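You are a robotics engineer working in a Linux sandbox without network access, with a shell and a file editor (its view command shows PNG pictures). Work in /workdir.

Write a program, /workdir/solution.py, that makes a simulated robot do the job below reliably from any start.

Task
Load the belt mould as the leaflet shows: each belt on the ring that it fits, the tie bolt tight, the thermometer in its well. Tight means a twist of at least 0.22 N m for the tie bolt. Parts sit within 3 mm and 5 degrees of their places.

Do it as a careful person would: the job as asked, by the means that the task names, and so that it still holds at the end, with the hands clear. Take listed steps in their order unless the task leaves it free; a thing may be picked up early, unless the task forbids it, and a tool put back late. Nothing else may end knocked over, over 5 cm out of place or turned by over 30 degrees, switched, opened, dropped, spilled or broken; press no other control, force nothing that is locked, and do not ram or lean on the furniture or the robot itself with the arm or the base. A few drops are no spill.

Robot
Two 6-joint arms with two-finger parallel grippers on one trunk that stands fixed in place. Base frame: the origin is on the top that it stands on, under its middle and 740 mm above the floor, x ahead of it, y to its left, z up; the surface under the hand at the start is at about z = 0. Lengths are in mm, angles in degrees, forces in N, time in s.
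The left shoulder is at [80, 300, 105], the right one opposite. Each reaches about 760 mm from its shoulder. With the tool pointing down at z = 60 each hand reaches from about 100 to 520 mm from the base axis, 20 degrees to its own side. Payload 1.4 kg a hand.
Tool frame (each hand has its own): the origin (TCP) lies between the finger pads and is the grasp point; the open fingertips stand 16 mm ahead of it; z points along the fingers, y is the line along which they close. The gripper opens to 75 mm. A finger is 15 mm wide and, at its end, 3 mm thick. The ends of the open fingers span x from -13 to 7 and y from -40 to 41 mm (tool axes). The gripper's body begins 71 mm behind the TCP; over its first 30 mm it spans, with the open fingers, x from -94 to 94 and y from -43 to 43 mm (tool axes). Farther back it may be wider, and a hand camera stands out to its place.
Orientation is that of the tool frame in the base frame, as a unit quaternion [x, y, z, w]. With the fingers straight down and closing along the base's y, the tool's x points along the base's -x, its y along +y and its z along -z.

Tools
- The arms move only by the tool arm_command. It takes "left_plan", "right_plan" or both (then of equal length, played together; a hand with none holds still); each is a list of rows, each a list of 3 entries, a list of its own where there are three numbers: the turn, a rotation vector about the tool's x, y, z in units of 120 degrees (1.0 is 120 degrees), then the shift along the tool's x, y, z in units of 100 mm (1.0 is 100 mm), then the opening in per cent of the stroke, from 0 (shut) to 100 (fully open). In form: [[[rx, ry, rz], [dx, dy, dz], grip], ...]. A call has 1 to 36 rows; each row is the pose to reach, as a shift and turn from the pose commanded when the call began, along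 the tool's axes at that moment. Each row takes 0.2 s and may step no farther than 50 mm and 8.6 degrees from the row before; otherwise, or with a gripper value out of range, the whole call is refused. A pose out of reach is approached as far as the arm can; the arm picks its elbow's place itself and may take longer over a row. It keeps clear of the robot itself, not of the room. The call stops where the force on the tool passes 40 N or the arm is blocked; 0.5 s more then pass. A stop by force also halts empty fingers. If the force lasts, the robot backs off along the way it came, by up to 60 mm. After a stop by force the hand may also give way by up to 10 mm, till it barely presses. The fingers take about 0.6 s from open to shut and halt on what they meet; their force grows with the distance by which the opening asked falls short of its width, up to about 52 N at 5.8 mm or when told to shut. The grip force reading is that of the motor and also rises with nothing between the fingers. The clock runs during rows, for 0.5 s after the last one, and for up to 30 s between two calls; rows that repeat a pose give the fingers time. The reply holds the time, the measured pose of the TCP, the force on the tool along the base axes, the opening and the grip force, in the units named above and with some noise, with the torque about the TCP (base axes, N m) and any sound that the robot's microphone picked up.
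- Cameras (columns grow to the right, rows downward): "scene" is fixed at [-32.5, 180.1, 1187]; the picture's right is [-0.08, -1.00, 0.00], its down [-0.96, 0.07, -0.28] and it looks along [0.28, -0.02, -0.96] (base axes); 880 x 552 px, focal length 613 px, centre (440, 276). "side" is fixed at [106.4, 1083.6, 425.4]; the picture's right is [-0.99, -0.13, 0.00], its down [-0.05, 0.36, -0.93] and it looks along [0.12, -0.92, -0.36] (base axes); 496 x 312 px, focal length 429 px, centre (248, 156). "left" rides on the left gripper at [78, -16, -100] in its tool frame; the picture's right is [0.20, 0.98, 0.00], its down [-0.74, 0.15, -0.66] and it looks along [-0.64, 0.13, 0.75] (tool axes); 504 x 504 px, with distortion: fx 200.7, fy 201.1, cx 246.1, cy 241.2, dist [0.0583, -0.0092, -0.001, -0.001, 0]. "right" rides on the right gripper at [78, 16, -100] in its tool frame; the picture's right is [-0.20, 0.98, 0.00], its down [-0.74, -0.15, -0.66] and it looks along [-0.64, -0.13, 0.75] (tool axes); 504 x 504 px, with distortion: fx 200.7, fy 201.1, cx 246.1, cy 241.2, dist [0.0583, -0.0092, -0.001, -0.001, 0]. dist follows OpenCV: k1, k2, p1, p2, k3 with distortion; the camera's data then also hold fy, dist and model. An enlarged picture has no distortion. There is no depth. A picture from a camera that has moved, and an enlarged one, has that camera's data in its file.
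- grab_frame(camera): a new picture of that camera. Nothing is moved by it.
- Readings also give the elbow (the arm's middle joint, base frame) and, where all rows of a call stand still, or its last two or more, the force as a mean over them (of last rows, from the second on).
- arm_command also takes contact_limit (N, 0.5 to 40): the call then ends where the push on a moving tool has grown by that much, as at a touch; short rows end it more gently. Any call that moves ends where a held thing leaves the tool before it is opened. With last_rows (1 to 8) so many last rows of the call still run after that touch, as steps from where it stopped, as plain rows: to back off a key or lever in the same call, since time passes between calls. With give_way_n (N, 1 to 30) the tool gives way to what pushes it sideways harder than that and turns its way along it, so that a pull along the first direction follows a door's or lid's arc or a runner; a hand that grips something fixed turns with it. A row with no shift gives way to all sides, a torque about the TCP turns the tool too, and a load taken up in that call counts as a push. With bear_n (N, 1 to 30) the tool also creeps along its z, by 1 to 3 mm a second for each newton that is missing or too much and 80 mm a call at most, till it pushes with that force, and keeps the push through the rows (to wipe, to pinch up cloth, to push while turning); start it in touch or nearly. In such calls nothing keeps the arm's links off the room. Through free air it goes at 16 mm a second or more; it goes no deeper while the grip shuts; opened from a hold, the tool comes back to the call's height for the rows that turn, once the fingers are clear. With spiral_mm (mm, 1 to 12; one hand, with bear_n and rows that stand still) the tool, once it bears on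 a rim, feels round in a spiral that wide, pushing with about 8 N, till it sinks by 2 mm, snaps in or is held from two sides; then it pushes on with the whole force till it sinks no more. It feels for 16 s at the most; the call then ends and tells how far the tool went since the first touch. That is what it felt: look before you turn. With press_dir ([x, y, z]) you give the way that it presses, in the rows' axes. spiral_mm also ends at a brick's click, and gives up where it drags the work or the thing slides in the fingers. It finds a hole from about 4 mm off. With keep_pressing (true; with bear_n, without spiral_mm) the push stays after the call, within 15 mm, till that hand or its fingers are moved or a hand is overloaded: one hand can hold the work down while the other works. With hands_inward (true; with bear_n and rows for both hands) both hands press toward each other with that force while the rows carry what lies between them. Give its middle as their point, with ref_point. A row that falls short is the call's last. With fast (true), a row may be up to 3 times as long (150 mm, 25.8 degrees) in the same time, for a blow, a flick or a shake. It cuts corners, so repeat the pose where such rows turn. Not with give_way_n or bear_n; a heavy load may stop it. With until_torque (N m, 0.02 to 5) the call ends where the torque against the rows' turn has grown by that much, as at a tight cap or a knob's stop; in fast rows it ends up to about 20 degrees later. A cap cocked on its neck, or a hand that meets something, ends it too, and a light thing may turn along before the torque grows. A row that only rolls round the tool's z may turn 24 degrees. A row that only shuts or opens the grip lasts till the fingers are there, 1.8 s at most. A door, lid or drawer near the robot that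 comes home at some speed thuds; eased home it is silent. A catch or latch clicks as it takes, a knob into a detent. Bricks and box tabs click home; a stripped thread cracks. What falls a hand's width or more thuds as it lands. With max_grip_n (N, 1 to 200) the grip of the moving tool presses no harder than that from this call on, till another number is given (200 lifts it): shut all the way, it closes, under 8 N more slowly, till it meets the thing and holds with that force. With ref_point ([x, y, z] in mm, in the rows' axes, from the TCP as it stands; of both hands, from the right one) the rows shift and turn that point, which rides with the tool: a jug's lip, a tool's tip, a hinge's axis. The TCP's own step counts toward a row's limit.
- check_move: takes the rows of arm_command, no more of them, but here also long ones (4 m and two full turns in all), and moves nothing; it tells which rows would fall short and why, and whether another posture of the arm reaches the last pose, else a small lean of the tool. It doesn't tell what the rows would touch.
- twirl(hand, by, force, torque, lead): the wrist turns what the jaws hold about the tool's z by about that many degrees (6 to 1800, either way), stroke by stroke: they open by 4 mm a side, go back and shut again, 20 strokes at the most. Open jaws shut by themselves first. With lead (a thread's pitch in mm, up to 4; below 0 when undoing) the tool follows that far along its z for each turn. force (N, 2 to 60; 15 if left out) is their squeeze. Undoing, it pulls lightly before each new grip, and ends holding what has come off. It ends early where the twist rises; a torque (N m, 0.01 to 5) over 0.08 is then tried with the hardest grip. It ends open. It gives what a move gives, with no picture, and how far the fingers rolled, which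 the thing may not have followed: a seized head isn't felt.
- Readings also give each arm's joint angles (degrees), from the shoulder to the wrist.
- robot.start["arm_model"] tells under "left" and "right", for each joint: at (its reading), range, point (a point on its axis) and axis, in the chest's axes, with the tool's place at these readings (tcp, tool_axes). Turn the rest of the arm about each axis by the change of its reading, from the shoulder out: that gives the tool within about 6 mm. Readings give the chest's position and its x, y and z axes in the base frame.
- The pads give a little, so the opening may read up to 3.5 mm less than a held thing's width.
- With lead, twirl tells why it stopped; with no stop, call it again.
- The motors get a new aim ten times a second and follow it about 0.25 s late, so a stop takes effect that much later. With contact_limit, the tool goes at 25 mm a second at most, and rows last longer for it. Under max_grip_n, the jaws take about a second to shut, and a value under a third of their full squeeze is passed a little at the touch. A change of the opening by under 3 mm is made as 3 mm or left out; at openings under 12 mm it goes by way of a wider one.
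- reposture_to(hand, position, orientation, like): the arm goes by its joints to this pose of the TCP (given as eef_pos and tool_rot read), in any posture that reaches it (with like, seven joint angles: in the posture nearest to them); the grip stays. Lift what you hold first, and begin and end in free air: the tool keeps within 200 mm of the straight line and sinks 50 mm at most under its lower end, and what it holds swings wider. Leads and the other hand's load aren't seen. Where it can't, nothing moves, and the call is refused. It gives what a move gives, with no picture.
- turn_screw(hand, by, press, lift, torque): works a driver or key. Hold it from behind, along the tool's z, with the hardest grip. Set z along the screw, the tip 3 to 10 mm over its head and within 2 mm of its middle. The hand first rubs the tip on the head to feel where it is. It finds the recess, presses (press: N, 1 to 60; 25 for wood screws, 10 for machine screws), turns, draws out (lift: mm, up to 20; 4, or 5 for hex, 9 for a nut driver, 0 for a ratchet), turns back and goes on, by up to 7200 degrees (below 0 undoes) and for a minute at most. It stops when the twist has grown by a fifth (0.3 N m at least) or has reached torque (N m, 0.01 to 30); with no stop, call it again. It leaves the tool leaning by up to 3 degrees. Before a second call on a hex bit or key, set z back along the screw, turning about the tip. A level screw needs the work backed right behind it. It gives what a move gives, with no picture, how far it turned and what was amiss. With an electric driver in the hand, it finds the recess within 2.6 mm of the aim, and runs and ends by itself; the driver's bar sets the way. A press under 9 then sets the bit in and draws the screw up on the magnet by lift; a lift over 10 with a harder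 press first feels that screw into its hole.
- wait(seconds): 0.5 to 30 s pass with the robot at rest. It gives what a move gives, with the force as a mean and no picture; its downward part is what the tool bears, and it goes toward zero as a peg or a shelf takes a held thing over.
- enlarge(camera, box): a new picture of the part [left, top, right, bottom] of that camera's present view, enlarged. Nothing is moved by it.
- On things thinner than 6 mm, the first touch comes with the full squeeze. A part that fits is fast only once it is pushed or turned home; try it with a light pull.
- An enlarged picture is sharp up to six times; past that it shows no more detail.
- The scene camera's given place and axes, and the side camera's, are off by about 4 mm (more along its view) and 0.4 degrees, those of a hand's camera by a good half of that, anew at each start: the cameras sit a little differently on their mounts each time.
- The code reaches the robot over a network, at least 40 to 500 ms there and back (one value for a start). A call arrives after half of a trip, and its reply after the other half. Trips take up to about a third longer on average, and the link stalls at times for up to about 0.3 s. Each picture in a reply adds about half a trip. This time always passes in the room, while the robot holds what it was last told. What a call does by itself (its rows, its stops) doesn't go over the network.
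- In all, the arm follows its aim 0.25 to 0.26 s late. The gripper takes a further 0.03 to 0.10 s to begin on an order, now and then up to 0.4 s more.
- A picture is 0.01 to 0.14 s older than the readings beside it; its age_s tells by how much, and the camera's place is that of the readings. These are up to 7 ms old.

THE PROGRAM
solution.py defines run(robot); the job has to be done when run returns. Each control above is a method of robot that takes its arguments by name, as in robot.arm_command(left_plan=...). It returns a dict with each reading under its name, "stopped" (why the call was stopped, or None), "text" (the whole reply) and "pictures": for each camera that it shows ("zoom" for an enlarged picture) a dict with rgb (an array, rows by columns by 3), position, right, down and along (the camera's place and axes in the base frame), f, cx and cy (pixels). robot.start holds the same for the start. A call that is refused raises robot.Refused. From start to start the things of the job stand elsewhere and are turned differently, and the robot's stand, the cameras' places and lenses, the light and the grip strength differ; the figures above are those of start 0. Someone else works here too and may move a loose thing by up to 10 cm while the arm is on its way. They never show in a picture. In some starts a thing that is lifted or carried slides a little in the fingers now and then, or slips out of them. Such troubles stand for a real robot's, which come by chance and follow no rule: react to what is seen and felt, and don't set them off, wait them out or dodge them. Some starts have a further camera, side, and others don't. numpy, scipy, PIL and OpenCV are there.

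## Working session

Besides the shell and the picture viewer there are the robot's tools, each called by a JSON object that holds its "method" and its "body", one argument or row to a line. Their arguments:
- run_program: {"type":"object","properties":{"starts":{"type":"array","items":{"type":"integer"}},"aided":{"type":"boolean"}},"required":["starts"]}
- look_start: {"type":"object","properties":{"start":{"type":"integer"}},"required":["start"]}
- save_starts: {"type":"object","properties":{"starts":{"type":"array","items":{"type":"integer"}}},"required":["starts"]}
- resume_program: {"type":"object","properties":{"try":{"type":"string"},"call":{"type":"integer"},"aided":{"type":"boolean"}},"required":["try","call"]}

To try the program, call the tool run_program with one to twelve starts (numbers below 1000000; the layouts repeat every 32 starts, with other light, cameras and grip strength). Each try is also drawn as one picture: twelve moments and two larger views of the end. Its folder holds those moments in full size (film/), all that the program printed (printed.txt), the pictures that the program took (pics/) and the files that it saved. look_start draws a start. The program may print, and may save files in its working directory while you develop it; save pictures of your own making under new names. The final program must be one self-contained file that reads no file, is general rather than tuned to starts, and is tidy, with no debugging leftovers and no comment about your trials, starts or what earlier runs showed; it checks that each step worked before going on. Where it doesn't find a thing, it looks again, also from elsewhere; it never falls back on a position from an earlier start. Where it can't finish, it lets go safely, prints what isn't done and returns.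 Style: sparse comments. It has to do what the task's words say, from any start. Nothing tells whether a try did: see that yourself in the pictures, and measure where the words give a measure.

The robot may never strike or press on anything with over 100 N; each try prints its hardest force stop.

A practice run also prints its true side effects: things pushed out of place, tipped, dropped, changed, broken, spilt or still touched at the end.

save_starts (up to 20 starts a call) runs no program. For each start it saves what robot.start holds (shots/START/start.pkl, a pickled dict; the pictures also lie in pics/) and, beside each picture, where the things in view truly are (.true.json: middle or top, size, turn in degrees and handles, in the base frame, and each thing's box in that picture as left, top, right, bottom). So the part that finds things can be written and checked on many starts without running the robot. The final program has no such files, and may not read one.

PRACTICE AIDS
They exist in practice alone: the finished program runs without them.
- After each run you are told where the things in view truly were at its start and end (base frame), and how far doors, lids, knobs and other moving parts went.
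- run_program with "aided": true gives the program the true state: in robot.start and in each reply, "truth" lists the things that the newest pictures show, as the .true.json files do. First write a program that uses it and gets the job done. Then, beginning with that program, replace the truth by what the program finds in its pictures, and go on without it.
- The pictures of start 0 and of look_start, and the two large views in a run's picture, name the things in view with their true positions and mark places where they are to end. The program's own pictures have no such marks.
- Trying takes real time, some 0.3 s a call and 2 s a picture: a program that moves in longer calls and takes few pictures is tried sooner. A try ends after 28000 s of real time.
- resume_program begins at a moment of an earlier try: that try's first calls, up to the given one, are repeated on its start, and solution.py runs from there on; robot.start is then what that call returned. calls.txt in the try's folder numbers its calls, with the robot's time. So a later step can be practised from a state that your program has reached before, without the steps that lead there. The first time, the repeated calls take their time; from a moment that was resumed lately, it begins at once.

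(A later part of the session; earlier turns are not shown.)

```bash
cd /workdir && cat dev/p60*.py dev/p70*.py
```

```text
# ---------------------------------------------------------------- knowing the table

LEAST_MERIT = dict.fromkeys(ROUND, 0.6) | {'base': 0.55, 'holder': 0.5, 'roll': 0.55, 'bolt': 0.52, 'thermometer': 0.48}
MOULD = [f'{kind} {size}' for size in SIZES for kind in ('ring', 'belt')] + ['cover', 'collar']
NEEDED = ['base', 'leaflet'] + MOULD + list(RODS)
SEATS = {f'{kind} {size}': 18 + 21 * i + rise for i, size in enumerate(SIZES) for kind, rise in (('ring', 0), ('belt', 8))}
SEATS.update(cover=123, collar=137)


def upright(T):
    return abs(T[2, 2]) > 0.95


class Table:
    """What stands where, kept up to date from pictures together with the errors of arms and cameras."""

    def __init__(self, robot):
        self.robot, self.estimate, self.things, self.stacked = robot, Estimate(), {}, {}
        self.mirages = []
        self.arms = {hand: Arm(robot, hand, self.estimate) for hand in SIDES}
        self.cameras = {hand: arm.camera for hand, arm in self.arms.items()}
        self.lenses = {camera: View(picture) for camera, picture in robot.start['pictures'].items()}
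        for camera in set(self.lenses) - set(SIDES):
            T = self.lenses[camera].T
            self.cameras[camera] = Frame(self.estimate, camera, T, freedom((4, 4, 8), (0.4, 0.4, 0.4), T[:3, :3]))

    def __getitem__(self, name):
        return self.things[name].pose

    def middle(self, name):
        return apply(self[name], SHAPES[name].centre)

    def put(self, name, T, doubt=8.0):
        """Notes a thing as lying free at the pose T."""
        if name in RODS and not upright(T):
            free = rod_freedom(T, doubt, 4.0)
        else:
            free = freedom((doubt, doubt, 0), (0, 0, 0 if isinstance(SHAPES[name], Lathe) else 3))
        self.things[name] = Frame(self.estimate, name, T, free, pivot=apply(T, SHAPES[name].centre))
        self.stacked.pop(name, None)
        for part, local in list(self.stacked.items()) * (name == 'base'):
            self.fix(part, local)

    def fix(self, name, local):
        """Notes a part as sitting on the mould, at a pose given from the base."""
        self.stacked[name] = local
        self.mount(name, self.things['base'], local, freedom((0.4, 0.4, 4 if name in RODS else 0.2)))

    def forget(self, name):
        self.stacked.pop(name, None)
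        for each in [name] + list(self.stacked) * (name == 'base'):
            self.things.pop(each, None)

    def mount(self, name, parent, T, free, pivot=None):
        """Notes a thing as riding on a hand or on the base, at the pose T there."""
        self.things[name] = Frame(self.estimate, name, T, free, parent, pivot)

    def solids(self, but=()):
        return [(SHAPES[name], thing.pose) for name, thing in self.things.items() if name not in but]

    def aim_view(self, view, but=()):
        """Gives a view its camera's best known pose and all that may hide things from it."""
        view.T, view.screens = self.cameras[view.camera].pose, self.solids(but)
        for hand, arm in self.arms.items():
            if 'fingers' not in but:
                view.screens.append((fingers(arm.width), arm.pose))
            if hand == view.camera:
                view.screens.append((PALM, arm.pose))
            else:
                centres, radii = arm.balls(arm.q, body_balls(hand))
                view.screens.append((Balls(centres, np.minimum(0.75 * radii, 45)), np.eye(4)))

    def take(self, camera, box=None):
        if box is None:
            return self.robot.grab_frame(camera=camera)['pictures'][camera]
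        return self.robot.enlarge(camera=camera, box=box)['pictures']['zoom']

    def view(self, camera, picture):
        view = View(picture, camera)
        self.aim_view(view)
        return view

    def wide(self, camera):
        return self.view(camera, self.take(camera))

    def close_up(self, camera, point, radius):
        """An enlarged view of a ball round a point."""
        lens = self.lenses[camera]
        lens.T = self.cameras[camera].pose
        half = np.clip(radius * lens.scale(point) / lens.size[1], 0.09, 0.49) * lens.size
        centre = np.clip(lens.project(point), half, lens.size - half)
        return self.view(camera, self.take(camera, np.r_[centre - half, centre + half].round().astype(int).tolist()))

    def overview(self, camera):
        width, height = self.lenses[camera].size.tolist()
        boxes = [[width * i // 3, height * j // 3, width * (i + 1) // 3, height * (j + 1) // 3]
                 for i in range(3) for j in range(3)]
        return self.view(camera, stitched(self.take(camera), [self.take(camera, box) for box in boxes], 2.4))

    def measure(self, view, frame, shape, least=0.55, blur=1.0):
        """Fits a shape that rides on a frame, and corrects the estimate by it; gives the fit if it holds."""
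        camera, T, C = self.cameras[view.camera], frame.pose, view.T
        pivot = apply(T, shape.centre)
        if Contour(view, shape, T, most=60).share < 0.2:
            return None

        def drift():
            D = C @ inv(camera.pose) @ frame.pose @ inv(T)
            return np.r_[apply(D, pivot) - pivot, rotvec(D[:3, :3])]

        H = self.estimate.slopes(camera.keys + frame.keys, drift)
        free = np.linalg.cholesky(2 * H @ self.estimate.P @ H.T + np.diag([1, 1, 1, 0.2, 0.2, 0.2])).T
        fit = Fit(view, shape, T, free, shape is BOLT)
        if fit.support < max(least, 0.62):
            fit = max(fit, Fit(view, shape, T, free, shape is not BOLT), key=lambda each: each.support)
        if fit.support < least or fit.share < 0.2 or fit.count < 15:
            return None
        noise = blur * np.hypot(0.3, 0.15 * view.scale(pivot))
        root = np.linalg.cholesky(fit.firmness * min(10, fit.count / 8) / noise ** 2 + 1e-9 * np.eye(6)).T
        back = inv(free.T)
        return fit if self.estimate.update(root @ back @ H, lambda: root @ (back @ drift() - fit.x), 6.0) else None

    def sight(self, view, name, least=0.55):
        self.aim_view(view, [name])
        fit = self.measure(view, self.things[name], SHAPES[name], least - 0.1 * (name in RODS))
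        if fit and name in RODS and not self.things[name].parent:
            self.bed_down(name)
        return fit

    def bed_down(self, name):
        """Corrects the pose of a loose rod, whose height is hard to see, so that it rests on something."""
        balls = load_balls(SHAPES[name], np.eye(4), 4)
        under = apply(self[name], balls[:, :3]) * [1, 1, 0] + 5 * UP
        sure, possible = np.zeros((2, len(balls)))
        for other in self.things:
            top = {'holder': 12, 'belt': 12, 'base': 18}.get(other.split()[0], 0)
            beside = SHAPES[other].distance(apply(inv(self[other]), under))
            sure, possible = np.maximum(sure, top * (beside < -3)), np.maximum(possible, top * (beside < 5))

        def misfit():
            heights = apply(self[name], balls[:, :3])[:, 2] - balls[:, 3] + 0.5
            return np.array([min((heights - sure).min(), 0) + max((heights - possible).min(), 0)])

        self.estimate.update(self.estimate.slopes([name], misfit), misfit, 12.0)

    def sight_fingers(self, view):
        self.aim_view(view, ['fingers'])
        view.screens = []
        arm = self.arms[view.camera]
        return self.measure(view, arm, fingers(arm.width), 0.5)

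    def landmarks(self, view):
        """The things that stand still and are well within a view, the largest first."""
        names = [name for name, thing in self.things.items() if name in ('base', 'holder', *ROUND)
                 and thing.parent not in self.arms.values()]
        px = view.project(np.array([self.middle(name) for name in names]))
        sizes = {name: SHAPES[name].bound * view.scale(self.middle(name)) for name in names}
        return sorted((name for name, p in zip(names, px) if (0 < p).all() and (p < view.size).all()
                       and 10 < sizes[name] < 600), key=sizes.get, reverse=True)

    def align(self, view, most=8):
        """Corrects the estimate by the landmarks in a view, first as a whole; gives how many fit."""
        names = self.landmarks(view)[:most]
        if len(names) > 1:
            self.aim_view(view, names)
            group = Body(*[(SHAPES[name], inv(self[names[0]]) @ self[name]) for name in names])
            self.measure(view, self.things[names[0]], group, 0.35, 6.0)
        return sum(bool(self.sight(view, name)) for name in names)

    def free_for(self, name, T):
        """Whether a thing at the pose T leaves room for those already found."""
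        centre = apply(T, SHAPES[name].centre)
        for other in set(self.things) - {name, *RODS}:
            if name in RODS and not upright(T) and other.split()[0] in ('belt', 'holder'):
                continue
            local = apply(inv(self[other]), centre[None]) * [1, 1, 0] + 5 * UP
            if SHAPES[other].distance(local)[0] < 9 or (other in ROUND and norm(local[0, :2]) < SHAPES[other].radius):
                return False
        return True

    def discover(self, search, names):
        names = [name for name in names if name not in self.things and name not in self.stacked]
        if not names:
            return
        self.aim_view(search.view)
        search.blank_out()
        found = [(score - 0.12 * sum(name == other and gap(T, S)[0] < 25 for other, S in self.mirages), name, T)
                 for name in names for score, T in search.candidates(name, self.free_for)]
        for score, name, T in sorted(found, key=lambda each: -each[0]):
            if name not in self.things and score > LEAST_MERIT[name] and self.free_for(name, T):
                self.put(name, T, 15.0)
                self.sight(search.view, name, 0.4)

    def discover_leaflet(self, view):
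        self.aim_view(view)
        base = self['base']
        free = freedom((40, 20, 2), (1, 0, 4), base[:3, :3])
        fit = max((Fit(view, LEAFLET, base @ shift(x, 340), free, True) for x in (-100, -50, 0)),
                  key=lambda fit: fit.support * fit.share ** 0.3)
        if fit.support > 0.4 and fit.share > 0.3:
            self.put('leaflet', fit.T)

    def survey(self, view, *region):
        """Adds what a view shows of the things not yet found, the large ones first."""
        search = Search(view, *region)
        self.discover(search, ['base', 'holder', 'roll'])
        if 'base' in self.things and 'leaflet' not in self.things:
            self.discover_leaflet(view.halved())
        for names in (MOULD, ['bolt'], ['thermometer']):
            self.discover(search, names)


# ---------------------------------------------------------------- moving about

RAISED = np.array([0, -27.7, 96.6, 33.1, 0, 0])
EFFORT = np.array([6.0, 6.0, 5.0, 3.5, 3.0, 1.5])


def shortfall(value, enough):
    """A cost that grows from 0 to 1 as a margin shrinks from enough to nothing."""
    return np.clip(1 - value / enough, 0, None) ** 2


def lifted(T, height):
    return shift(z=height) @ T


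def parked(arm, turn=75):
    return np.array([turn * SIDES[arm.hand], -3, 60, 45, 0, 0])


class Room:
    """The free space for one arm, with what it holds."""

    def __init__(self, table, arm, opening=None, but=(), alone=False):
        self.arm = arm
        self.carried = self.riding(table, arm, arm.opening if opening is None else opening, but)
        self.solids = table.solids([*but, *(each.load for each in table.arms.values())]) + [(MAST, np.eye(4))]
        self.solids += [(PEDESTAL, shift(*each.foot)) for each in table.arms.values() if each is not arm]
        if 'leaflet' in table.things:
            self.solids += [(BOARD, table['leaflet']), (BOXES, table['leaflet'])]
        for other in table.arms.values():
            if other is not arm:
                carried = self.riding(table, other, other.width, but)
                self.solids.append((Balls(*other.balls(parked(other) if alone else other.q, carried)), np.eye(4)))

    @staticmethod
    def riding(table, arm, opening, but=()):
        balls = [hand_balls(arm.hand, opening)]
        if arm.load and arm.load not in but:
            balls.append(load_balls(SHAPES[arm.load], table.things[arm.load].local))
        return np.vstack(balls)

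    def gaps(self, qs, floor=0.0):
        """The least distance to anything, and to postures where the arm was stopped, for each set of joint angles."""
        centres, radii = self.arm.balls(qs, self.carried)
        gaps = np.minimum(centres[..., 2] - radii - floor, 60)
        for shape, T in self.solids:
            near = np.nonzero(norm(centres - apply(T, shape.centre), axis=-1) - radii - shape.bound < np.minimum(gaps, 40))
            if len(near[0]):
                gaps[near] = np.minimum(gaps[near], shape.distance(apply(inv(T), centres[near])) - radii[near[-1]])
        hand = centres[:, 12:]
        upper_arm = (norm(hand[:, :, None] - centres[:, None, :7], axis=-1) - radii[:7]).min(2)
        foot = PEDESTAL.distance((hand - self.arm.foot).reshape(-1, 3)).reshape(upper_arm.shape)
        gaps = np.minimum(gaps.min(1), (np.minimum(upper_arm, foot) - radii[12:]).min(1))
        for q in self.arm.mishaps:
            away = norm(centres - self.arm.balls(q, self.carried)[0], axis=-1).max(1)
            gaps = np.minimum(gaps, 5 - 3 * len(self.arm.mishaps) + away / 4)
        return gaps

    def best(self, paths, extra=0.0, least=2.0, enough=12.0):
        """Of tool poses by [step of a path, kind, variant]: each kind's least awkward variant, and its cost."""
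        paths = np.asarray(paths)
        qs = self.arm.joints(paths)
        play = slack(qs).min(0)
        heights = (paths[..., 2, :3] @ self.carried[:, :3].T + paths[..., 2, 3:] - self.carried[:, 3]).min(0)
        strain = shortfall(qs[..., 2].min(0) - 14, 35) + 2 * shortfall(play, 12) + norm(qs[0, ..., 4:] / [90, 150], axis=-1)
        strain += extra + 4 * shortfall(heights[..., self.carried[:, 3] > 10].min(-1), enough)
        strain[(play < 2) | (heights.min(-1) < least - 1)] = np.inf
        variants, costs = np.zeros(len(play), int), np.full(len(play), np.inf)
        for choice in strain.argsort(1).T:
            i = np.flatnonzero(strain[np.arange(len(play)), choice] < costs)
            if not len(i):
                break
            gaps = np.min([self.gaps(q[i, choice[i]], -enough) for q in qs], 0)
            cost = np.where(gaps < least, np.inf, 4 * shortfall(gaps, enough) + strain[i, choice[i]])
            variants[i] = np.where(cost < costs[i], choice[i], variants[i])
            costs[i] = np.minimum(cost, costs[i])
        return variants, costs

    def route(self, start, goal):
        """Waypoints in joint space, from a road map whose roads are checked as they are wanted."""
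        ends = np.array([start, goal])
        margins, places = self.gaps(ends, 10), forward(self.arm.hand, ends)[:, :3, 3]
        random = np.random.default_rng(1)
        for spread, least in ((0.7, 22), (1.5, 22), (1.5, 14), (2.5, 6)):
            t = random.random((250, 1))
            noise = random.normal(size=(250, 6)) * random.random((250, 1)) * spread * [18, 25, 25, 10, 12, 12]
            noise[:, 3] -= noise[:, 1] + noise[:, 2]
            high = [np.r_[q[0], RAISED[1:4], q[4:] * k] for q in ends for k in (0, 1)]
            high += [self.arm.joints(lifted(T, rise)) for T in self.arm.at(ends) for rise in (25, 50)]
            nodes = np.clip(np.vstack([start + t * (goal - start) + noise, high]), LOWEST + 3, HIGHEST - 3)
            nodes = nodes[~np.isnan(nodes).any(1)]
            nodes = np.vstack([ends, nodes[self.gaps(nodes, 10) > 20]])
            lengths = cdist(nodes * EFFORT, nodes * EFFORT)
            costs, checked = lengths + 30, set()
            while len(checked) < 900:
                total, before = dijkstra(costs, indices=0, return_predecessors=True)
                if total[1] > 1e6:
                    break
                path = [1]
                while path[0]:
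                    path.insert(0, before[path[0]])
                roads = [road for road in zip(path, path[1:]) if road not in checked]
                if not roads:
                    return list(nodes[path])
                for i, j in roads:
                    qs = np.linspace(nodes[i], nodes[j], int(lengths[i, j] / 14) + 3)
                    gaps, away = self.gaps(qs, 10), cdist(forward(self.arm.hand, qs)[:, :3, 3], places)
                    clear = (gaps > (np.minimum(margins, 0.7 * margins) - 2 + away * least / 100).min(1, initial=least)).all()
                    toll = lengths[i, j] * 4 * shortfall(gaps, 40).mean() if clear else 1e7
                    costs[i, j] = costs[j, i] = costs[i, j] + toll
                    checked |= {(i, j), (j, i)}
        raise Trouble(f'no free way for the {self.arm.hand} arm')

    def paced(self, waypoints, step):
        """Rows along straight legs in joint space, easing in and out of each leg and slow where it is tight."""
        rows = []
        for a, b in zip(waypoints, waypoints[1:]):
            qs = np.linspace(a, b, 25)
            far = norm(np.diff(self.arm.balls(qs, self.carried)[0], axis=0), axis=-1).max(1)
            speeds = np.clip(0.9 * self.gaps((qs[1:] + qs[:-1]) / 2), 10, step)
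            times = np.r_[0, np.cumsum(np.maximum(far / speeds, np.abs(b - a).max() / 24 / 7) + 1e-6)]
            ramp = np.cumsum([0.4] + [1] * int(times[-1]) + [0.5, 0.1])
            rows += [a + (b - a) * t for t in np.interp(ramp / ramp[-1], times / times[-1], np.linspace(0, 1, 25))]
        return rows


class Mover:
    """Takes the arms from place to place, and their cameras to what they are to see."""

    def __init__(self, table):
        self.table, self.arms = table, list(table.arms.values())

    def other(self, arm):
        return next(each for each in self.arms if each is not arm)

    def travel(self, arm, goal, opening=None, settle=True):
        """Goes to a tool pose or to joint angles, by a free way."""
        goal = arm.joints(goal) if goal.ndim == 2 else goal
        if slack(goal) < -1.5:
            raise Trouble(f'{arm.hand} arm cannot reach')
        room = Room(self.table, arm, max(arm.opening, opening or 0, arm.width))
        rows = room.paced(room.route(arm.aim, goal), 30 if arm.load else 40)
        (arm.settle if settle else arm.play)(rows, opening)

    def park(self, arm, turn=75):
        if np.abs(arm.aim - parked(arm, turn)).max() > 4:
            self.travel(arm, parked(arm, turn), settle=False)

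    def vantage(self, arm, point, distance, aside=0, tilt=0):
        """A tool pose from which the hand's camera sees a point well, and its cost."""
        yaws, tilts, nearer = np.mgrid[-75:76:15, -30:91:6, 0:3].reshape(3, -1)
        ahead = bearing(point - arm.foot)
        poses = np.array([downward(point, ahead + a, t) @ shift(5, 0, distance * (0.22 * k - 1))
                          for a, t, k in zip(yaws, tilts, nearer)])
        room = Room(self.table, arm, alone=not self.other(arm).load)
        variants, costs = room.best([[poses]], np.abs(yaws - aside) / 15 + np.abs(tilts - tilt) / 25 + nearer / 2, 20, 45)
        return poses[variants[0]], costs[0]

    def behold(self, arm, point, distance=170, aside=0, tilt=0):
        """Brings a hand's camera to look at a point; gives its wide view, or None if it cannot."""
        T, cost = self.vantage(arm, point, distance, aside, tilt)
        if np.isinf(cost):
            return None
        if not self.other(arm).load:
            self.park(self.other(arm))
        self.travel(arm, T)
        view = self.table.wide(arm.hand)
        self.table.sight_fingers(view)
        self.table.align(view)
        return view

    def unfold(self):
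        """Lifts both hands from where they start to above all that stands on the table."""
        for arm in self.arms:
            arm.play(Room(self.table, arm).paced([arm.aim, np.r_[arm.aim[0], RAISED[1:]]], 40))

    def look_from_above(self, wanted):
        """Surveys with the fixed camera, with the arms swung here and there, until the wanted things are found."""
        for turns in ((80, 80), (-5, -5), (40, 120), (120, 40)):
            if all(name in self.table.things for name in wanted):
                return
            for arm, turn in zip(self.arms, turns):
                self.park(arm, turn)
            self.table.survey(self.table.overview('scene'))

    def look_around(self, wanted):
        """Goes over the table with the hands' cameras, until the wanted things are found."""
        spots = apply(self.table['base'], [(x, y, 0) for x in (0, -220, 220, -440, 440) for y in (-150, 120)])
        for spot in spots:
            if all(name in self.table.things for name in wanted):
                return
            view = self.behold(min(self.arms, key=lambda arm: self.vantage(arm, spot, 210)[1]), spot, 210)
            if view:
                self.table.survey(view, spot[:2] - 230, spot[:2] + 230)

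    def calibrate(self, arm):
        """Looks at known things from several postures, which shows the errors of the arm."""
        points = [self.table.middle(name) for name in self.table.things if name in ('base', *ROUND)]
        points.sort(key=lambda point: norm(point - arm.foot))
        points = sorted(points[:7], key=lambda point: bearing(point - arm.foot))
        middle = np.mean(points, 0)
        for point, distance, aside in ((middle, 200, 0), (points[0], 150, -30), (points[-1], 150, 30),
                                       (self.table.middle('base'), 170, -30)):
            self.behold(arm, point, distance, aside)
```

```bash
cd /workdir && cat dev/p75*.py dev/p80*.py
```

```text
# ---------------------------------------------------------------- taking and leaving things

PAD = np.array([-1.5, 0.0, 8.0])
FINGERTIPS = np.array([(5, 0, 14.5), (-6.5, 0, 12.1)])
SPINS = np.array([pose(rz(a)) for a in range(0, 360, 10)])


class Hold:
    """A way to hold a thing: its pose T in the tool frame, and the width between the pads."""

    def __init__(self, T, width, force, cost=0.0):
        self.T, self.width, self.force, self.cost = T, width, force, cost
        self.opening = min(width + 12, STROKE)
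        self.height = apply(inv(T), PAD)[2]


def part_holds(name):
    """Rings by their body, belts by their wall, the others by their sides."""
    radius, kind = SHAPES[name].radius, name.split()[0]
    width, force, tips = {'ring': (2 * radius - 8, 30, 10.5), 'belt': (4, 12, 7.5)}.get(kind, (2 * radius, 30, 3.5))
    holds = []
    for tilt in range(-35, 51, 5):
        tool = downward((0, 0, 0), 0, tilt) @ shift(*-PAD)
        tool = lifted(tool, tips - apply(tool, FINGERTIPS)[:, 2].min())
        for aside in (radius - 1.65, 1.65 - radius) if kind == 'belt' else (0,):
            holds.append(Hold(inv(shift(y=aside) @ tool), width, force, abs(tilt - 8) / 40))
    return holds


def rod_holds(shape, height, width, slants, cost):
    """Holds across the axis at a height; slant is the angle from the fingers to the rod's tip."""
    outline = np.vstack([beads((6, 0, 14), (6, 0, -70), 29), beads((-6, 0, 12), (-78, 0, -71), 37)])
    hand = np.vstack([outline + [0, width / 2 + 2.5, 0], beads((-90, 0, -60), (90, 0, -80), 40)])
    poses = [shift(*PAD) @ pose(ry(180 + slant)) @ shift(z=-height) for slant in slants]
    return [Hold(T, width, 35, cost + (slant < 0) / 2) for T, slant in zip(poses, slants)
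            if shape.distance(apply(inv(T), hand)).min() > 2]


def both_ways(*span):
    return [sign * slant for slant in range(*span) for sign in (1, -1)]


HOLDS = {name: part_holds(name) for name in MOULD}
HOLDS['bolt'] = [hold for height, width, cost in ((120, 8, 0), (108, 8, 0.3), (80, 8, 0.6), (162, 38, 2))
                 for hold in rod_holds(BOLT, height, width, both_ways(54, 125, 10), cost)]
HOLDS['thermometer'] = (rod_holds(THERMOMETER, 62, 38, range(-50, 111, 10), 0)
                        + rod_holds(THERMOMETER, 22, 3.8, both_ways(90, 181, 15), 0)
                        + rod_holds(THERMOMETER, 34, 3.8, both_ways(75, 121, 15), 0.5))
RESTS = {'bolt': [pose(rz(yaw)) @ lying(85, 11.5, 5.5) for yaw in range(0, 360, 30)],
         'thermometer': [ON_DIAL] + [pose(rz(yaw)) @ lying(34, 12, 17) for yaw in range(0, 360, 45)]}
MEETINGS = [pose(rz(yaw) @ ry(90), (x, 0, z)) @ shift(z=-40)
            for x, z in ((230, 200), (330, 230), (400, 300)) for yaw in (-115, -90, -65, 65, 90, 115)]


def backed(T, distance, in_air=False):
    """Tool poses drawn back from a grasp: along the fingers, or as nearly upwards as the pads allow."""
    way = -T[..., :3, 2] if in_air else unit(UP - T[..., 2:3, 1] * T[..., :3, 1])
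    T = T.copy()
    T[..., :3, 3] += distance * way
    return T


def aligned(R, T):
    """The pose with the origin and axis of T whose spin about that axis is nearest to the turn R."""
    return pose(swing(R[:3, 2], T[:3, 2]) @ R[:3, :3], T[:3, 3])


class Plan:
    """For each hand and hold of a thing: what it costs to get it to its goal, and where to take it first."""

    def __init__(self, costs):
        self.costs, self.stations = costs, {}

    def add(self, stations, stances, partners=None):
        """Allows for a change of grip at each station: on the table or, between partner holds, in the air."""
        before = self.costs.copy()
        for T in stations:
            here = stances(T)
            onward = here + before
            onward = onward.min() if partners is None else np.where(partners, onward[::-1, None], np.inf).min(2)
            for key in zip(*np.nonzero(here + onward + 1 < self.costs)):
                self.stations[key] = T, partners is not None
            self.costs = np.minimum(self.costs, here + onward + 1)


class Handler(Mover):
    """Picks things up, hands them over and sets them down."""

    def holder(self, name):
        return next((arm for arm in self.arms if arm.load == name), None)

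    def stances(self, arm, name, T, holds, backs=(0, 20, 50), but=(), in_air=False, alone=True):
        """For each hold of a thing at the pose T: the best spin about its axis, and the cost."""
        poses = T @ SPINS @ inv([hold.T for hold in holds])[:, None]
        openings = np.array([hold.opening for hold in holds])
        askew = np.abs(poses[..., 2, 1]) * (0 if in_air else 3)
        spins, costs = np.zeros(len(holds), int), np.zeros(len(holds))
        for opening in set(openings):
            i = openings == opening
            room = Room(self.table, arm, opening, [name, *but], alone)
            spins[i], costs[i] = room.best([backed(poses[i], back, in_air) for back in backs], askew[i])
        return SPINS[spins], costs + [hold.cost / 2 for hold in holds]

    def ratings(self, name, T, **options):
        return np.array([self.stances(arm, name, T, HOLDS[name], **options)[1] for arm in self.arms])

    def rests(self, name, attitudes=None):
        """Poses in which a thing may be left on the table, with room round it and near both arms."""
        table, shape = self.table, SHAPES[name]
        spots = apply(table['base'], np.mgrid[-330:331:30, -150:181:30, 0:1].reshape(3, -1).T)
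        solids = table.solids([name]) + [(MAST, np.eye(4))] + [(PEDESTAL, shift(*arm.foot)) for arm in self.arms]
        awkward = sum((norm(spots - arm.foot, axis=1) - 330) ** 2 for arm in self.arms) ** 0.5
        attitudes, rests = attitudes or RESTS.get(name, [np.eye(4)] * 3), []
        for T in attitudes:
            axis = apply(T, np.linspace(0, shape.top, 6)[:, None] * UP) * [1, 1, 0] + 6 * UP
            points = (spots[:, None] + axis).reshape(-1, 3)
            gaps = np.min([solid.distance(apply(inv(S), points)) for solid, S in solids], 0)
            gaps = gaps.reshape(len(spots), -1).min(1) - shape.radius
            best = np.argmin(awkward + 300 * shortfall(gaps, 60) + 3000 * shortfall(gaps, 20))
            rests.append(shift(*spots[best]) @ T)
            awkward = awkward + 150 / len(attitudes) * (norm(spots - spots[best], axis=1) < 70)
        return rests

    def check_place(self, arm, name, margin):
        """Makes sure that a thing lies where it is thought to; seeks it nearby if not."""
        table = self.table
        was = table.middle(name)
        view = table.close_up(arm.hand, was, SHAPES[name].bound + margin)
        if table.sight(view, name):
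            return
        if self.holder(name):
            self.sight_load(self.holder(name), view)
            return
        table.put(name, table[name], 6.0)
        if not table.sight(view, name, 0.6):
            had = table[name]
            table.forget(name)
            table.survey(table.wide(arm.hand), was[:2] - 170, was[:2] + 170)
            if name not in table.things:
                table.mirages.append((name, had))
            raise Trouble(f'{name} was not where it had been seen')

    def inspect(self, name, aside=0):
        """Has a near look at a thing that lies on the table."""
        point = self.table.middle(name)
        arm = min(self.arms, key=lambda each: self.vantage(each, point, 170, aside)[1])
        if self.behold(arm, point, 170, aside):
            self.check_place(arm, name, 45)

    def pick(self, arm, name, hold, spin):
        """Takes a thing from the table, or from the other hand."""
        table, giver = self.table, self.holder(name)
        turn = table[name] @ spin

        def grasp(back):
            return backed(aligned(turn, table[name]) @ inv(hold.T), back, bool(giver))

        if not giver:
            self.park(self.other(arm))
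        self.travel(arm, grasp(50), hold.opening)
        self.check_place(arm, name, 35)
        arm.go(grasp(20))
        self.check_place(arm, name, 18)
        if arm.go(grasp(0), 6, 1.4, shake=1.3, shaking=0.8, free=False) > 4:
            raise Trouble(f'something keeps the hand from {name}')
        self.close_on(arm, name, hold)
        if giver:
            giver.grip(giver.hold.opening + 8)
            giver.load = None
        leaving = giver or arm
        leaving.play(leaving.line(backed(leaving.at(leaving.aim), 45, bool(giver)), 10))
        if name in RODS:
            self.sight_load(arm)

    def close_on(self, arm, name, hold):
        arm.grip(0, max_grip_n=hold.force)
        if not max(hold.width - 4.5, 1.0) < arm.width < hold.width + 2.5:
            arm.grip(hold.opening)
            raise Trouble(f'the grip on {name} failed')
        held = inv(arm.pose) @ self.table[name]
        held[1, 3] += hold.T[1, 3] - apply(held, hold.height * UP)[1]
        arm.load, arm.hold = name, hold
        self.doubt_hold(arm, held)

    def doubt_hold(self, arm, held=None, scale=1.0):
        """Allows for the load having slid in the fingers."""
        held = self.table.things[arm.load].local if held is None else held
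        free = freedom((1.5 * scale, 0.5, 1.5 * scale), (1.5, 2.5 * scale, 1.5))
        self.table.mount(arm.load, arm, held, free, PAD)

    def sight_load(self, arm, view=None):
        """Looks how a thing sits in the hand; tells whether it could be seen."""
        table = self.table
        view = view or table.close_up(arm.hand, table.middle(arm.load), SHAPES[arm.load].bound + 20)
        for scale, least in ((1, 0.55), (4, 0.6)):
            self.doubt_hold(arm, scale=scale)
            if table.sight(view, arm.load, least):
                return True
        self.doubt_hold(arm, scale=2)
        self.feel_load(arm)
        return False

    def feel_load(self, arm):
        name = arm.load
        arm.grip(0)
        if arm.width < max(arm.hold.width - 6, 1.0):
            arm.load = None
            self.table.forget(name)
            raise Trouble(f'{name} has slipped out of the hand')

    def bearer(self, arm, T, **options):
        """The spin about its axis in which a hand best brings its load to the pose T, as a turn of the load."""
        held = copy(arm.hold)
        held.T = self.table.things[arm.load].local
        spins, costs = self.stances(arm, arm.load, T, [held], **options)
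        if np.isinf(costs[0]):
            raise Trouble(f'{arm.hand} arm cannot bring {arm.load} to its place')
        return T @ spins[0] @ inv(held.T)

    def carrying(self, arm, turn, T):
        """The tool pose near a given turn that puts the load's origin and axis on those of T."""
        held = self.table.things[arm.load].local
        return aligned(turn @ held, T) @ inv(held)

    def release(self, arm, opening):
        arm.grip(opening)
        name, arm.load = arm.load, None
        self.table.put(name, self.table[name], 3.0)

    def set_down(self, arm, T):
        name, turn = arm.load, self.bearer(arm, T, backs=(2, 35))
        self.travel(arm, backed(self.carrying(arm, turn, T), 25))
        spare = 0 if self.sight_load(arm) else 2
        arm.go(self.carrying(arm, turn, lifted(T, spare)), 5, 2.0, shake=1.3, shaking=0.8, free=False)
        self.release(arm, arm.hold.opening)
        self.table.put(name, T, 3.0)
        arm.go(backed(arm.at(arm.aim), 45), 10)
        self.check_place(arm, name, 30)

    def plan(self, name, goal_costs):
        """Adds changes of grip to a plan until there is an easy way to the goal."""
        plan, start = Plan(goal_costs), self.ratings(name, self.table[name])
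        heights = np.array([hold.height for hold in HOLDS[name]])
        partners = heights - heights[:, None] > 25
        if name == 'thermometer' and (start + plan.costs).min() > 5:
            plan.add(MEETINGS, lambda T: self.ratings(name, T, backs=(0, 50), in_air=True), partners)
        for enough in (5 + 3 * (name in RODS), 99):
            if (start + plan.costs).min() > enough:
                plan.add(self.rests(name), lambda T: self.ratings(name, T))
        return plan

    def take(self, name, plan):
        """Takes a thing with the hand and hold that suit a plan best; gives their numbers."""
        giver = self.holder(name)
        ways = [self.stances(arm, name, self.table[name], HOLDS[name], in_air=bool(giver), alone=not giver)
                for arm in self.arms]
        costs = plan.costs + [cost + (np.inf if arm is giver else 0) for arm, (_, cost) in zip(self.arms, ways)]
        a, h = np.unravel_index(costs.argmin(), costs.shape)
        if np.isinf(costs[a, h]):
            raise Trouble(f'no hand can take {name}')
        self.pick(self.arms[a], name, HOLDS[name][h], ways[a][0][h])
        return a, h

    def fetch(self, name, goal_costs):
        """Gets a thing into a hand that can bring it to its goal; gives that arm."""
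        plan = self.plan(name, goal_costs)
        for _ in range(5):
            key = self.take(name, plan)
            arm = self.arms[key[0]]
            if key not in plan.stations:
                return arm
            T, in_air = plan.stations[key]
            if in_air:
                self.travel(arm, self.carrying(arm, self.bearer(arm, T, backs=(0, 50), in_air=True), T))
                self.sight_load(arm)
            else:
                self.set_down(arm, T)
        raise Trouble(f'{name} does not come within reach')


# ---------------------------------------------------------------- stacking the mould

class Stacker(Handler):
    """Puts rings, belts, cover and collar on the base."""

    def seat(self, name):
        """Where a part belongs: on the axis of the part that it slips over."""
        below = ['base'] + [other for other in MOULD[:MOULD.index(name)] if not other.startswith('belt')]
        return shift(*self.table[below[-1]][:2, 3], SEATS[name])

    def see_mould(self, arm, name):
        """Looks at the top of the mould, where the named part belongs; gives the view."""
        below = (['base'] + MOULD[:MOULD.index(name)])[-3:]
        for radius in (65, 150)[len(below) == 1:]:
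            view = self.table.close_up(arm.hand, self.seat(name)[:3, 3] + 10 * UP, radius)
            if sum(bool(self.table.sight(view, other)) for other in below):
                return view
        raise Lost('the mould is not where it had been seen')

    def stack(self, name):
        table, belt = self.table, name.startswith('belt')
        touch = 13 if belt else 5
        way = dict(backs=(8 * belt, touch + 25), but=['base', 'ring' + name[4:]])
        arm = self.holder(name) or self.fetch(name, self.ratings(name, self.seat(name), **way))
        turn = self.bearer(arm, self.seat(name), **way)

        def over(height):
            return self.carrying(arm, turn, lifted(self.seat(name), height))

        self.travel(arm, over(touch + 22))
        for step in range(5):
            if not (self.sight_load(arm, self.see_mould(arm, name)) or self.sight_load(arm)):
                raise Trouble(f'{name} is not seen in the hand')
            if step and norm((table[name] - self.seat(name))[:2, 3]) < 0.8 + 0.2 * step:
                break
            arm.go(over(touch + 4), 8, 1.2)
        # A belt is let go when the finger inside it is about to meet its ring.
        lowest = 14 + SEATS[name] - apply(over(0), FINGERTIPS)[:, 2].min() if belt else -0.5
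        arm.go(over(lowest), 3, 2.0, shake=1.2, shaking=0.8, free=False)
        self.release(arm, arm.width + 4 if belt else arm.hold.opening)
        for _ in range(4):
            arm.go(lifted(arm.at(arm.aim), 28), 6)
            if self.seated(arm, name):
                return
            if not belt or norm((table[name] - self.seat(name))[:2, 3]) > 8:
                break
            self.press_belt(arm, name)
        table.put(name, table[name], 3.0)
        raise Trouble(f'{name} does not sit in its place')

    def press_belt(self, arm, name):
        """Pushes a belt that hangs on its ring down with both fingertips."""
        T = arm.at(arm.aim)
        T = pose(swing(T[:3, 1], T[:3, 1] * [1, 1, 0]) @ T[:3, :3])
        tips = apply(T, FINGERTIPS)
        T[:3, 3] = self.seat(name)[:3, 3] + 12 * UP - [*tips.mean(0)[:2], tips[:, 2].min()]
        arm.go(lifted(T, 16), 8, 1.0, opening=2 * SHAPES[name].radius - 7)
        arm.go(lifted(T, -0.5), 2, 2.0, shake=1.2, shaking=0.8, free=False)

    def seated(self, arm, name):
        """Looks whether a part sits in its place, and if so notes it as part of the mould."""
        table = self.table
        base = table.things['base']
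        for scale in (1, 2.5):
            table.mount(name, base, inv(base.pose) @ self.seat(name), scale * freedom((1.5, 1.5, 3), (4, 4, 0)))
            if table.sight(self.see_mould(arm, name), name):
                break
        else:
            table.forget(name)
            raise Trouble(f'{name} is not seen in its place')
        off, lean = (table[name] - self.seat(name))[:3, 3], angle(table[name][:3, 2], UP)
        log(name, arm.hand, 'off', off.round(1), round(lean, 1))
        if norm(off) > 2.2 or lean > 3.5:
            return False
        table.fix(name, inv(base.pose) @ shift(*off[:2] / 2) @ self.seat(name))
        return True
```

```bash
cd /workdir && cat dev/p85*.py dev/p90*.py dev/dbg.py dev/e0.py
```

```text
# ---------------------------------------------------------------- bolt and thermometer

# What each goes into, the mouth of its hole there, how far the hand takes it in, and how far it then sinks.
HOLES = {'bolt': ('collar', 16 * UP, 95, 139), 'thermometer': ('base', WELL_AT, 24, 30)}
KNOB_HEIGHT = 161
# The knob is held on the axis of the wrist's last joint, so that one joint alone turns it.
KNOB_IN_HAND = np.array([-44.0, 0.0, -41.0])
STROKE_END = 100
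PITCH = 1.25
SNUG, TIGHT = 0.28, 0.38


class Loader(Stacker):
    """Puts the bolt and the thermometer into their holes, and tightens the bolt."""

    def mouth(self, name):
        part, place = HOLES[name][:2]
        return shift(*apply(self.table[part], place))

    def watch(self, name, camera):
        """Looks at a rod and the mould together; tells whether both were seen."""
        table, shape = self.table, SHAPES[name]
        view = table.close_up(camera, (table.middle(name) + self.mouth(name)[:3, 3]) / 2, shape.bound + 45)
        marks = MOULD[-4:] if name == 'bolt' else ['base'] + MOULD[:4]
        return sum(bool(table.sight(view, mark)) for mark in marks) and bool(table.sight(view, name))

    def stray(self, name):
        """How far the tip of a rod is beside its hole, and how unsure that is."""
        table = self.table

        def offset():
            return (table[name] - self.mouth(name))[:2, 3]

        H = table.estimate.slopes(table.things[name].keys + table.things[HOLES[name][0]].keys, offset)
        return norm(offset()), np.sqrt(np.linalg.eigvalsh(H @ table.estimate.P @ H.T)[-1])

    def depth(self, name):
        return (self.mouth(name) - self.table[name])[2, 3]

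    def line_up(self, arm, name, over):
        """Brings the tip just over its hole, while the other hand looks on from one side and another."""
        watcher = self.other(arm)
        for step, aside in enumerate((-40, 40, 0, -40, 40, 0)):
            point = self.mouth(name)[:3, 3] + SHAPES[name].bound / 2 * UP
            if not step or self.stray(name)[1] > 0.6:
                self.behold(watcher, point, SHAPES[name].bound + 130, aside, 50)
            seen = [camera for camera in self.table.cameras if self.watch(name, camera)]
            off, unsure = self.stray(name)
            log(name, 'seen by', seen, round(off, 1), round(unsure, 2))
            if not seen:
                self.sight_load(arm)
            elif step and off < 1.0 + 0.2 * step and unsure < 0.5 + 0.15 * step:
                return
            arm.go(over(8), 8, 1.5, self.table.things[name].local[:3, 3])
        raise Trouble(f'{name} does not come over its hole')

    def insert(self, name):
        table, depth = self.table, HOLES[name][2]
        way = dict(backs=(0, depth / 2, depth + 35))
        goal = lifted(self.mouth(name), -depth)
        arm = self.holder(name) or self.fetch(name, self.ratings(name, goal, **way))
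        self.park(self.other(arm))
        turn = self.bearer(arm, goal, **way)

        def over(height):
            return self.carrying(arm, turn, lifted(self.mouth(name), height))

        self.travel(arm, over(35))
        self.sight_load(arm)
        self.line_up(arm, name, over)
        arm.go(over(-16), 2, shake=1.0, shaking=0.8, free=False)
        self.doubt_hold(arm, scale=2)
        seen = [camera for camera in table.cameras if self.watch(name, camera)]
        log(name, 'seen by', seen, (table[name] - self.mouth(name))[:3, 3], angle(table[name][:3, 2], UP))
        if not seen or self.depth(name) < 8 or self.stray(name)[0] > 5:
            raise Trouble(f'{name} does not go into its hole')
        if arm.go(over(-depth), 4, shake=1.0, shaking=0.7, free=False) > 12:
            raise Trouble(f'{name} sticks in its hole')
        self.release(arm, 56)
        self.note_rod(name, HOLES[name][3])
        arm.go(backed(arm.at(arm.aim), 55, True), 10)
        self.confirm_rod(name)

    def note_rod(self, name, depth):
        self.table.fix(name, inv(self.table['base']) @ lifted(self.mouth(name), -depth))

    def confirm_rod(self, name):
        """Looks whether a rod stands in its hole, from where the cameras are and then from nearer."""
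        table, point = self.table, self.table.middle(name) + SHAPES[name].bound / 2 * UP
        for arm in [None, *self.arms]:
            if arm:
                self.behold(arm, point, 210, 0, 50)
            if any(self.watch(name, camera) for camera in table.cameras) or table.sight(table.wide(arm.hand if arm else 'scene'), name):
                log(name, 'stands', (table[name] - self.mouth(name))[:3, 3])
                return
        table.forget(name)
        raise Trouble(f'{name} is not seen in its hole')

    def on_knob(self, arm, roll=0.0, above=0.0):
        knob = apply(self.table['bolt'], (KNOB_HEIGHT + above) * UP)
        return downward(knob, bearing(knob - arm.foot) - roll) @ shift(*-KNOB_IN_HAND)

    def reach_knob(self):
        """Brings the open fingers of the better placed hand down round the knob; gives that arm."""
        table = self.table
        arm = max(self.arms, key=lambda each: slack(each.joints(self.on_knob(each))))
        self.park(self.other(arm))
        above = max((h for h in (0, 6, 12, 18, 24) if slack(arm.joints(self.on_knob(arm, 0, h))) > 0), default=0)
        self.travel(arm, self.on_knob(arm, 0, above), STROKE)
        for _ in range(2):
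            view = table.close_up(arm.hand, self.mouth('bolt')[:3, 3], 70)
            if not sum(bool(table.sight(view, mark)) for mark in MOULD[-4:]):
                raise Lost('the mould is not where it had been seen')
            if arm.go(self.on_knob(arm), 6, 1.0, KNOB_IN_HAND) > 4:
                raise Trouble('something keeps the hand from the knob')
        return arm

    def stroke(self, arm, idle):
        """Turns the held knob, in small steps once it resists; tells whether it has got tight."""
        twists = np.zeros(6)
        while arm.aim[5] < STROKE_END - 3:
            if twists[-1] > 0.12:
                arm.roll(arm.aim[5] + 6, 7)
            else:
                try:
                    arm.roll(STROKE_END, 7.5, until_torque=0.22)
                except Stopped:
                    arm.roll(arm.aim[5] + 5, 7)
            twists = np.r_[twists[1:], arm.twist - idle]
            log('twist', 0, arm.q[5], round(arm.twist, 2), arm.width, 'lag', round(arm.aim[5] - arm.q[5], 1), 'tcp', round(-arm.told[:3, 2] @ arm.reply[f'{arm.hand}_wrist_torque'], 2), arm.reply.get(arm.hand + '_mean force'))
            if twists[-2:].mean() > TIGHT or twists.min() > SNUG:
                return True
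        return False

    def tighten(self, name):
        """Screws the bolt in, stroke by stroke, until it resists with well over the twist asked for."""
        arm, idle = self.reach_knob(), []
        for stroke in range(20):
            arm.roll(-STROKE_END, 22, fast=True)
            idle.append(-arm.twist)
            log('idle', round(idle[-1], 2), 'lag', round(arm.aim[5] - arm.q[5], 1))
            sunk = min(stroke * PITCH * STROKE_END / 180, 5)
            arm.go(self.on_knob(arm, -STROKE_END, -sunk), 6, 1.3, KNOB_IN_HAND, shake=1.3)
            arm.grip(0, max_grip_n=36)
            held = 30 < arm.width < 43
            self.tightened = held and self.stroke(arm, np.clip(np.mean(idle), 0, 0.15))
            arm.grip(62)
            if not held:
                raise Trouble('the grip on the knob failed')
            if self.tightened:
                self.note_rod(name, 144)
                arm.roll(0, 8, opening=STROKE)
                return
        raise Trouble('the bolt does not get tight')


# ---------------------------------------------------------------- the job

MOST_TRIES = 7


class Job(Loader):
    """Takes the steps in their order, and tries again where one goes wrong."""

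    def __init__(self, table):
        super().__init__(table)
        self.tightened = False

    def steps_left(self):
        steps = [(self.stack, name) for name in MOULD] + [(self.insert, 'bolt'), (self.tighten, 'bolt'), (self.insert, 'thermometer')]
        return [(action, name) for action, name in steps
                if not (self.tightened if action == self.tighten else name in self.table.stacked)]

    def get_ready(self):
        self.look_from_above(NEEDED)
        if 'base' not in self.table.things:
            raise Trouble('the mould base is nowhere to be seen')
        for arm in self.arms:
            self.calibrate(arm)
        self.look_around([*MOULD, *RODS])

    def seek(self, name):
        if name not in self.table.things:
            self.look_from_above([name])
            self.look_around([name])
        if name not in self.table.things:
            raise Trouble(f'{name} is nowhere to be seen')

    def uncover(self, name):
        """Lays aside what lies on a thing, or keeps the hands from it."""
        table = self.table
        near = [other for other in [*RODS, *MOULD] if other != name and other in table.things
                and not table.things[other].parent and norm(table.middle(other) - table.middle(name)) < 200]
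        for other in near[:]:
            points = apply(inv(table[name]), load_balls(SHAPES[other], table[other])[:, :3])
            if other in RODS and name not in RODS and SHAPES[name].distance(points).min() < 9:
                self.lay_aside(other)
                near.remove(other)
        if np.isinf(self.ratings(name, table[name]).min()):
            self.inspect(name)
        for other in near:
            if np.isfinite(self.ratings(name, table[name]).min()):
                return
            if np.isfinite(self.ratings(name, table[name], but=[other]).min()):
                self.lay_aside(other)

    def lay_aside(self, name):
        rests, arm = self.rests(name), self.holder(name)
        costs = np.array([self.ratings(name, T) for T in rests])
        if arm:
            a, h = self.arms.index(arm), HOLDS[name].index(arm.hold)
        else:
            a, h = self.take(name, Plan(costs.min(0)))
        if np.isfinite(costs[:, a, h]).any():
            return self.set_down(self.arms[a], rests[costs[:, a, h].argmin()])
        as_held = pose(self.table[name][:3, :3])
        balls = load_balls(SHAPES[name], as_held)
        self.set_down(self.arms[a], self.rests(name, [lifted(as_held, (balls[:, 3] - balls[:, 2]).max())])[0])

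    def find_mould(self):
        """Finds the base anew, with all that sits on it."""
        table, was = self.table, self.table['base']
        for turns in (None, (80, 80), (40, 120), (120, 40)):
            for arm, turn in zip(self.arms, turns or ()):
                self.park(arm, turn)
            table.forget('base')
            table.survey(table.overview('scene'))
            if 'base' in table.things:
                return
            table.put('base', was)
        raise Trouble('the mould base is nowhere to be seen')

    def recover(self, trouble, failures):
        """Gets the hands clear after a step has gone wrong, and notes what they no longer hold."""
        for arm in self.arms:
            way_back, stuck_at = arm.way_back, arm.q
            if arm.load:
                self.feel_load(arm)
            elif arm.opening < 10:
                arm.grip(arm.width + 20)
            if way_back:
                arm.mishaps.append(stuck_at)
                arm.play(way_back)
            elif Room(self.table, arm).gaps(arm.q[None])[0] < 15:
                rise = next((h for h in (30, 15) if slack(arm.joints(lifted(arm.pose, h))) > 0), 0)
                arm.go(lifted(arm.pose, rise), 6, free=False)
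        if isinstance(trouble, Lost):
            self.find_mould()
        for arm in self.arms:
            if arm.load and failures % 2 == 0:
                self.lay_aside(arm.load)

    def persist(self, action, *arguments):
        """Does something, and tries again where it goes wrong."""
        trouble = None
        for failures in range(MOST_TRIES):
            try:
                if trouble:
                    self.recover(trouble, failures)
                action(*arguments)
            except (Trouble, self.table.robot.Refused) as error:
                trouble = error
                print(error)
            else:
                for arm in self.arms:
                    arm.mishaps.clear()
                return True
        return False

    def take_step(self):
        action, name = self.steps_left()[0]
        self.seek(name)
        if not self.table.things[name].parent:
            self.uncover(name)
        action(name)

    def clear_hands(self):
        for arm in self.arms:
            if arm.load:
                self.lay_aside(arm.load)
        for arm in self.arms:
            self.park(arm)


def run(robot):
    job = Job(Table(robot))
    going = job.persist(job.unfold) and job.persist(job.get_ready)
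    while going and job.steps_left():
        going = job.persist(job.take_step)
    job.persist(job.clear_hands)
    left = [f'{action.__name__} {name}' for action, name in job.steps_left()]
    print('Not done: ' + ', '.join(left) if left else 'The mould is loaded.')


# ---- dev hooks
import pickle,time,os
from PIL import Image
np.set_printoptions(precision=1,suppress=True,linewidth=200)
LOG=open('log.txt','w');CROPS=[];T0=time.time();NCALL=[0]
def log(*a): print('%4.0f c%d'%(time.time()-T0,NCALL[0]),*a,file=LOG,flush=True)
_print=print
def print(*a,**k):
    if 'file' not in k: log('#',*a)
    _print(*a,**k)
def things_of(r):
    t=r.get('truth') or []
    if isinstance(t,dict): t=t.get('things') or [x for v in t.values() for x in (v.get('things',[]) if isinstance(v,dict) else v if isinstance(v,list) else [])]
    return [x for x in t if isinstance(x,dict) and 'name' in x and 'size' in x and 'centre' in x]
class Counted:
    def __init__(s,r): s.r=r;s.start=r.start;s.Refused=r.Refused;s.truth={}
    def __getattr__(s,k):
        f=getattr(s.r,k)
        def g(**kw):
            NCALL[0]+=1;r=f(**kw);s.last=r
            for x in things_of(r):
                k=(x['name'],round(x['size'][0]) if 'belt' in x['name'] else 0);now=(np.array(x['centre']),x.get('tilt'))
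                if k in s.truth and norm(s.truth[k][0]-now[0])>3 and 'nolog' not in kw: log('  TRUE',k[0][:14],k[1],s.truth[k][0],'->',now[0],'tilt',now[1])
                s.truth[k]=now
            for a,b in r.items():
                if 'sound' in a or 'hear' in a: log('  SOUND',b)
            return r
        return g
def _dots(im,view,shape,T,f,steel):
    v=view.part(apply(T,shape.centre),shape.bound,steel);k=Contour(v,shape,T)
    if len(k.px):
        for p,o in zip(k.px-v.c+view.c,k.offsets(2.3)):
            cv2.circle(im,tuple(np.int32(f(p)*16)),12,(0,255,0) if abs(o)<1.3 else (255,0,0),-1,cv2.LINE_AA,4)
_measure=Table.measure
def measure(self,view,frame,shape,least=0.55,blur=1.0):
    name=next((n for n,s in SHAPES.items() if s is shape),'fingers' if isinstance(frame,Arm) else 'group')
    before=inv(view.T)@frame.pose;last={}
    init=Fit.__init__
    def spy(f,*a,**k):
        init(f,*a,**k);f.steel=a[4]
        if 'f' not in last or f.support>last['f'].support: last['f']=f
    Fit.__init__=spy
    try: r=_measure(self,view,frame,shape,least,blur)
    finally: Fit.__init__=init
    f=last.get('f')
    if f is not None:
        log('   see',view.camera,name,'OK' if r else 'no','sup %.2f sh %.2f'%(f.support,f.share),'moved',apply(f.T,shape.centre)-f.pivot,'%.1f'%gap(f.T,f.start)[1])
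        if view.rgb.shape[1]<900:
            if not hasattr(view,'im'): view.im=view.rgb.copy();view.n=NCALL[0]
            if name!='group':
                _dots(view.im,view,shape,f.T,lambda p:p,f.steel)
                Image.fromarray(view.im).save('v%03d.jpg'%view.n,quality=88)
    return r
Table.measure=measure
_settle=Arm.settle
def settle(self,qs,*a,**k):
    _settle(self,qs,*a,**k);W=forward(self.hand,qs[-1])
    log('  settle',self.hand,len(qs),'err',self.told[:3,3]-W[:3,3],'%.1f'%gap(self.told,W)[1],'q',self.q.round(),'F',self.reply[self.hand+'_force'],'w',self.width,'dr',self.track['droop'])
Arm.settle=settle
_grip=Arm.grip
def grip(self,*a,**k):
    _grip(self,*a,**k);log('  grip',a,k,self.width,self.reply[self.hand+'_gripper_force'])
Arm.grip=grip
def checkpoint(table,tag):
    robot=table.robot;table.robot=None
    for a in table.arms.values(): a.robot=None
    keep={c:v.traced for c,v in table.lenses.items()}
    st=dict(x=table.estimate.x,P=table.estimate.P,slots=table.estimate.slots,
      things={n:(t.anchor,t.free,t.parent and (t.parent.hand if isinstance(t.parent,Arm) else t.parent.key),t.pivot) for n,t in table.things.items()},
      stacked=table.stacked,holds={h:a.load and HOLDS[a.load].index(a.hold) for h,a in table.arms.items()},arms={h:(a.command,a.opening,a.load,a.camera.anchor) for h,a in table.arms.items()},call=NCALL[0],pics=PICS[0])
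    pickle.dump(st,open(f'ck_{tag}.pkl','wb'));table.robot=robot
    for a in table.arms.values(): a.robot=robot
    log('checkpoint',tag)
PICS=[None]
def begin(robot):
    r=Counted(robot);PICS[0]=robot.start['pictures'];return Table(r)
def restore(robot,path):
    st=pickle.load(open(path,'rb'));r=Counted(robot);r.start=dict(robot.start,pictures=st['pics']);PICS[0]=st['pics'];NCALL[0]=st['call']
    t=Table(r)
    for h,(c,o,l,m) in st['arms'].items(): a=t.arms[h];a.sent,a.opening,a.load=c,o,l;a.track.P[:6,:6]*=0.02;a.camera.anchor=m;a.camera.pivot=m[:3,3]
    for n,(A,F,p,v) in sorted(st['things'].items(),key=lambda kv:kv[1][2] is not None):
        t.things[n]=Frame(t.estimate,n,A,F,p and (t.arms.get(p) or t.things[p]),v)
    for h,v in st.get('holds',{}).items():
        if t.arms[h].load: t.arms[h].hold=HOLDS[t.arms[h].load][v]
    t.stacked=st.get('stacked') or {n:f.local for n,f in t.things.items() if f.parent is t.things['base']}
    t.estimate.x,t.estimate.P,t.estimate.slots=st['x'],st['P'],st['slots']
    return t
_pick=Handler.pick
def pick(self,arm,name,hold,spin):
    log('pick',name,arm.hand,'axis',hold.T[:3,2].round(2),'at',hold.T[:3,3]);_pick(self,arm,name,hold,spin)
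Handler.pick=pick
_plan=Handler.plan
def plan(self,name,g):
    t=time.time();p=_plan(self,name,g);log('plan',name,'%.1fs'%(time.time()-t),'direct',np.min(g,1),'stations',len(p.stations));return p
Handler.plan=plan
def _wrap(cls,fn):
    f=getattr(cls,fn)
    def g(self,*a,**k):
        log('>>',fn,*[x.hand if isinstance(x,Arm) else x[:3,3] if isinstance(x,np.ndarray) and x.ndim==2 else x for x in a]);return f(self,*a,**k)
    g.__name__=fn;setattr(cls,fn,g)
for _f in ('stack','insert','tighten','recover','lay_aside','find_mould','look_from_above','look_around','set_down','press_belt','clear_hands','inspect'): _wrap(Job,_f)
_seek=Job.seek
def seek(self,name):
    checkpoint(self.table,'%d'%NCALL[0]);_seek(self,name)
Job.seek=seek
_survey=Table.survey
def survey(self,view,*a):
    had=set(self.things);t=time.time();_survey(self,view,*a)
    log('survey',view.camera,'%.0fs'%(time.time()-t),[(n,self.middle(n).round()) for n in self.things if n not in had] if had else '','missing',[n for n in NEEDED if n not in self.things])
    if view.rgb.shape[1]>900: Image.fromarray(view.rgb).save('s%03d.jpg'%NCALL[0],quality=92)
Table.survey=survey
_run=run
def run(robot):
    PICS[0]=robot.start['pictures']
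    try: _run(Counted(robot))
    except Exception:
        import traceback;log(traceback.format_exc());_print(traceback.format_exc()[-400:])
def resume(robot,path,tightened=False):
    job=Job(restore(robot,path));job.tightened=tightened
    while job.steps_left() and job.persist(job.take_step): pass
    job.persist(job.clear_hands);print([(a.__name__,n) for a,n in job.steps_left()])
```

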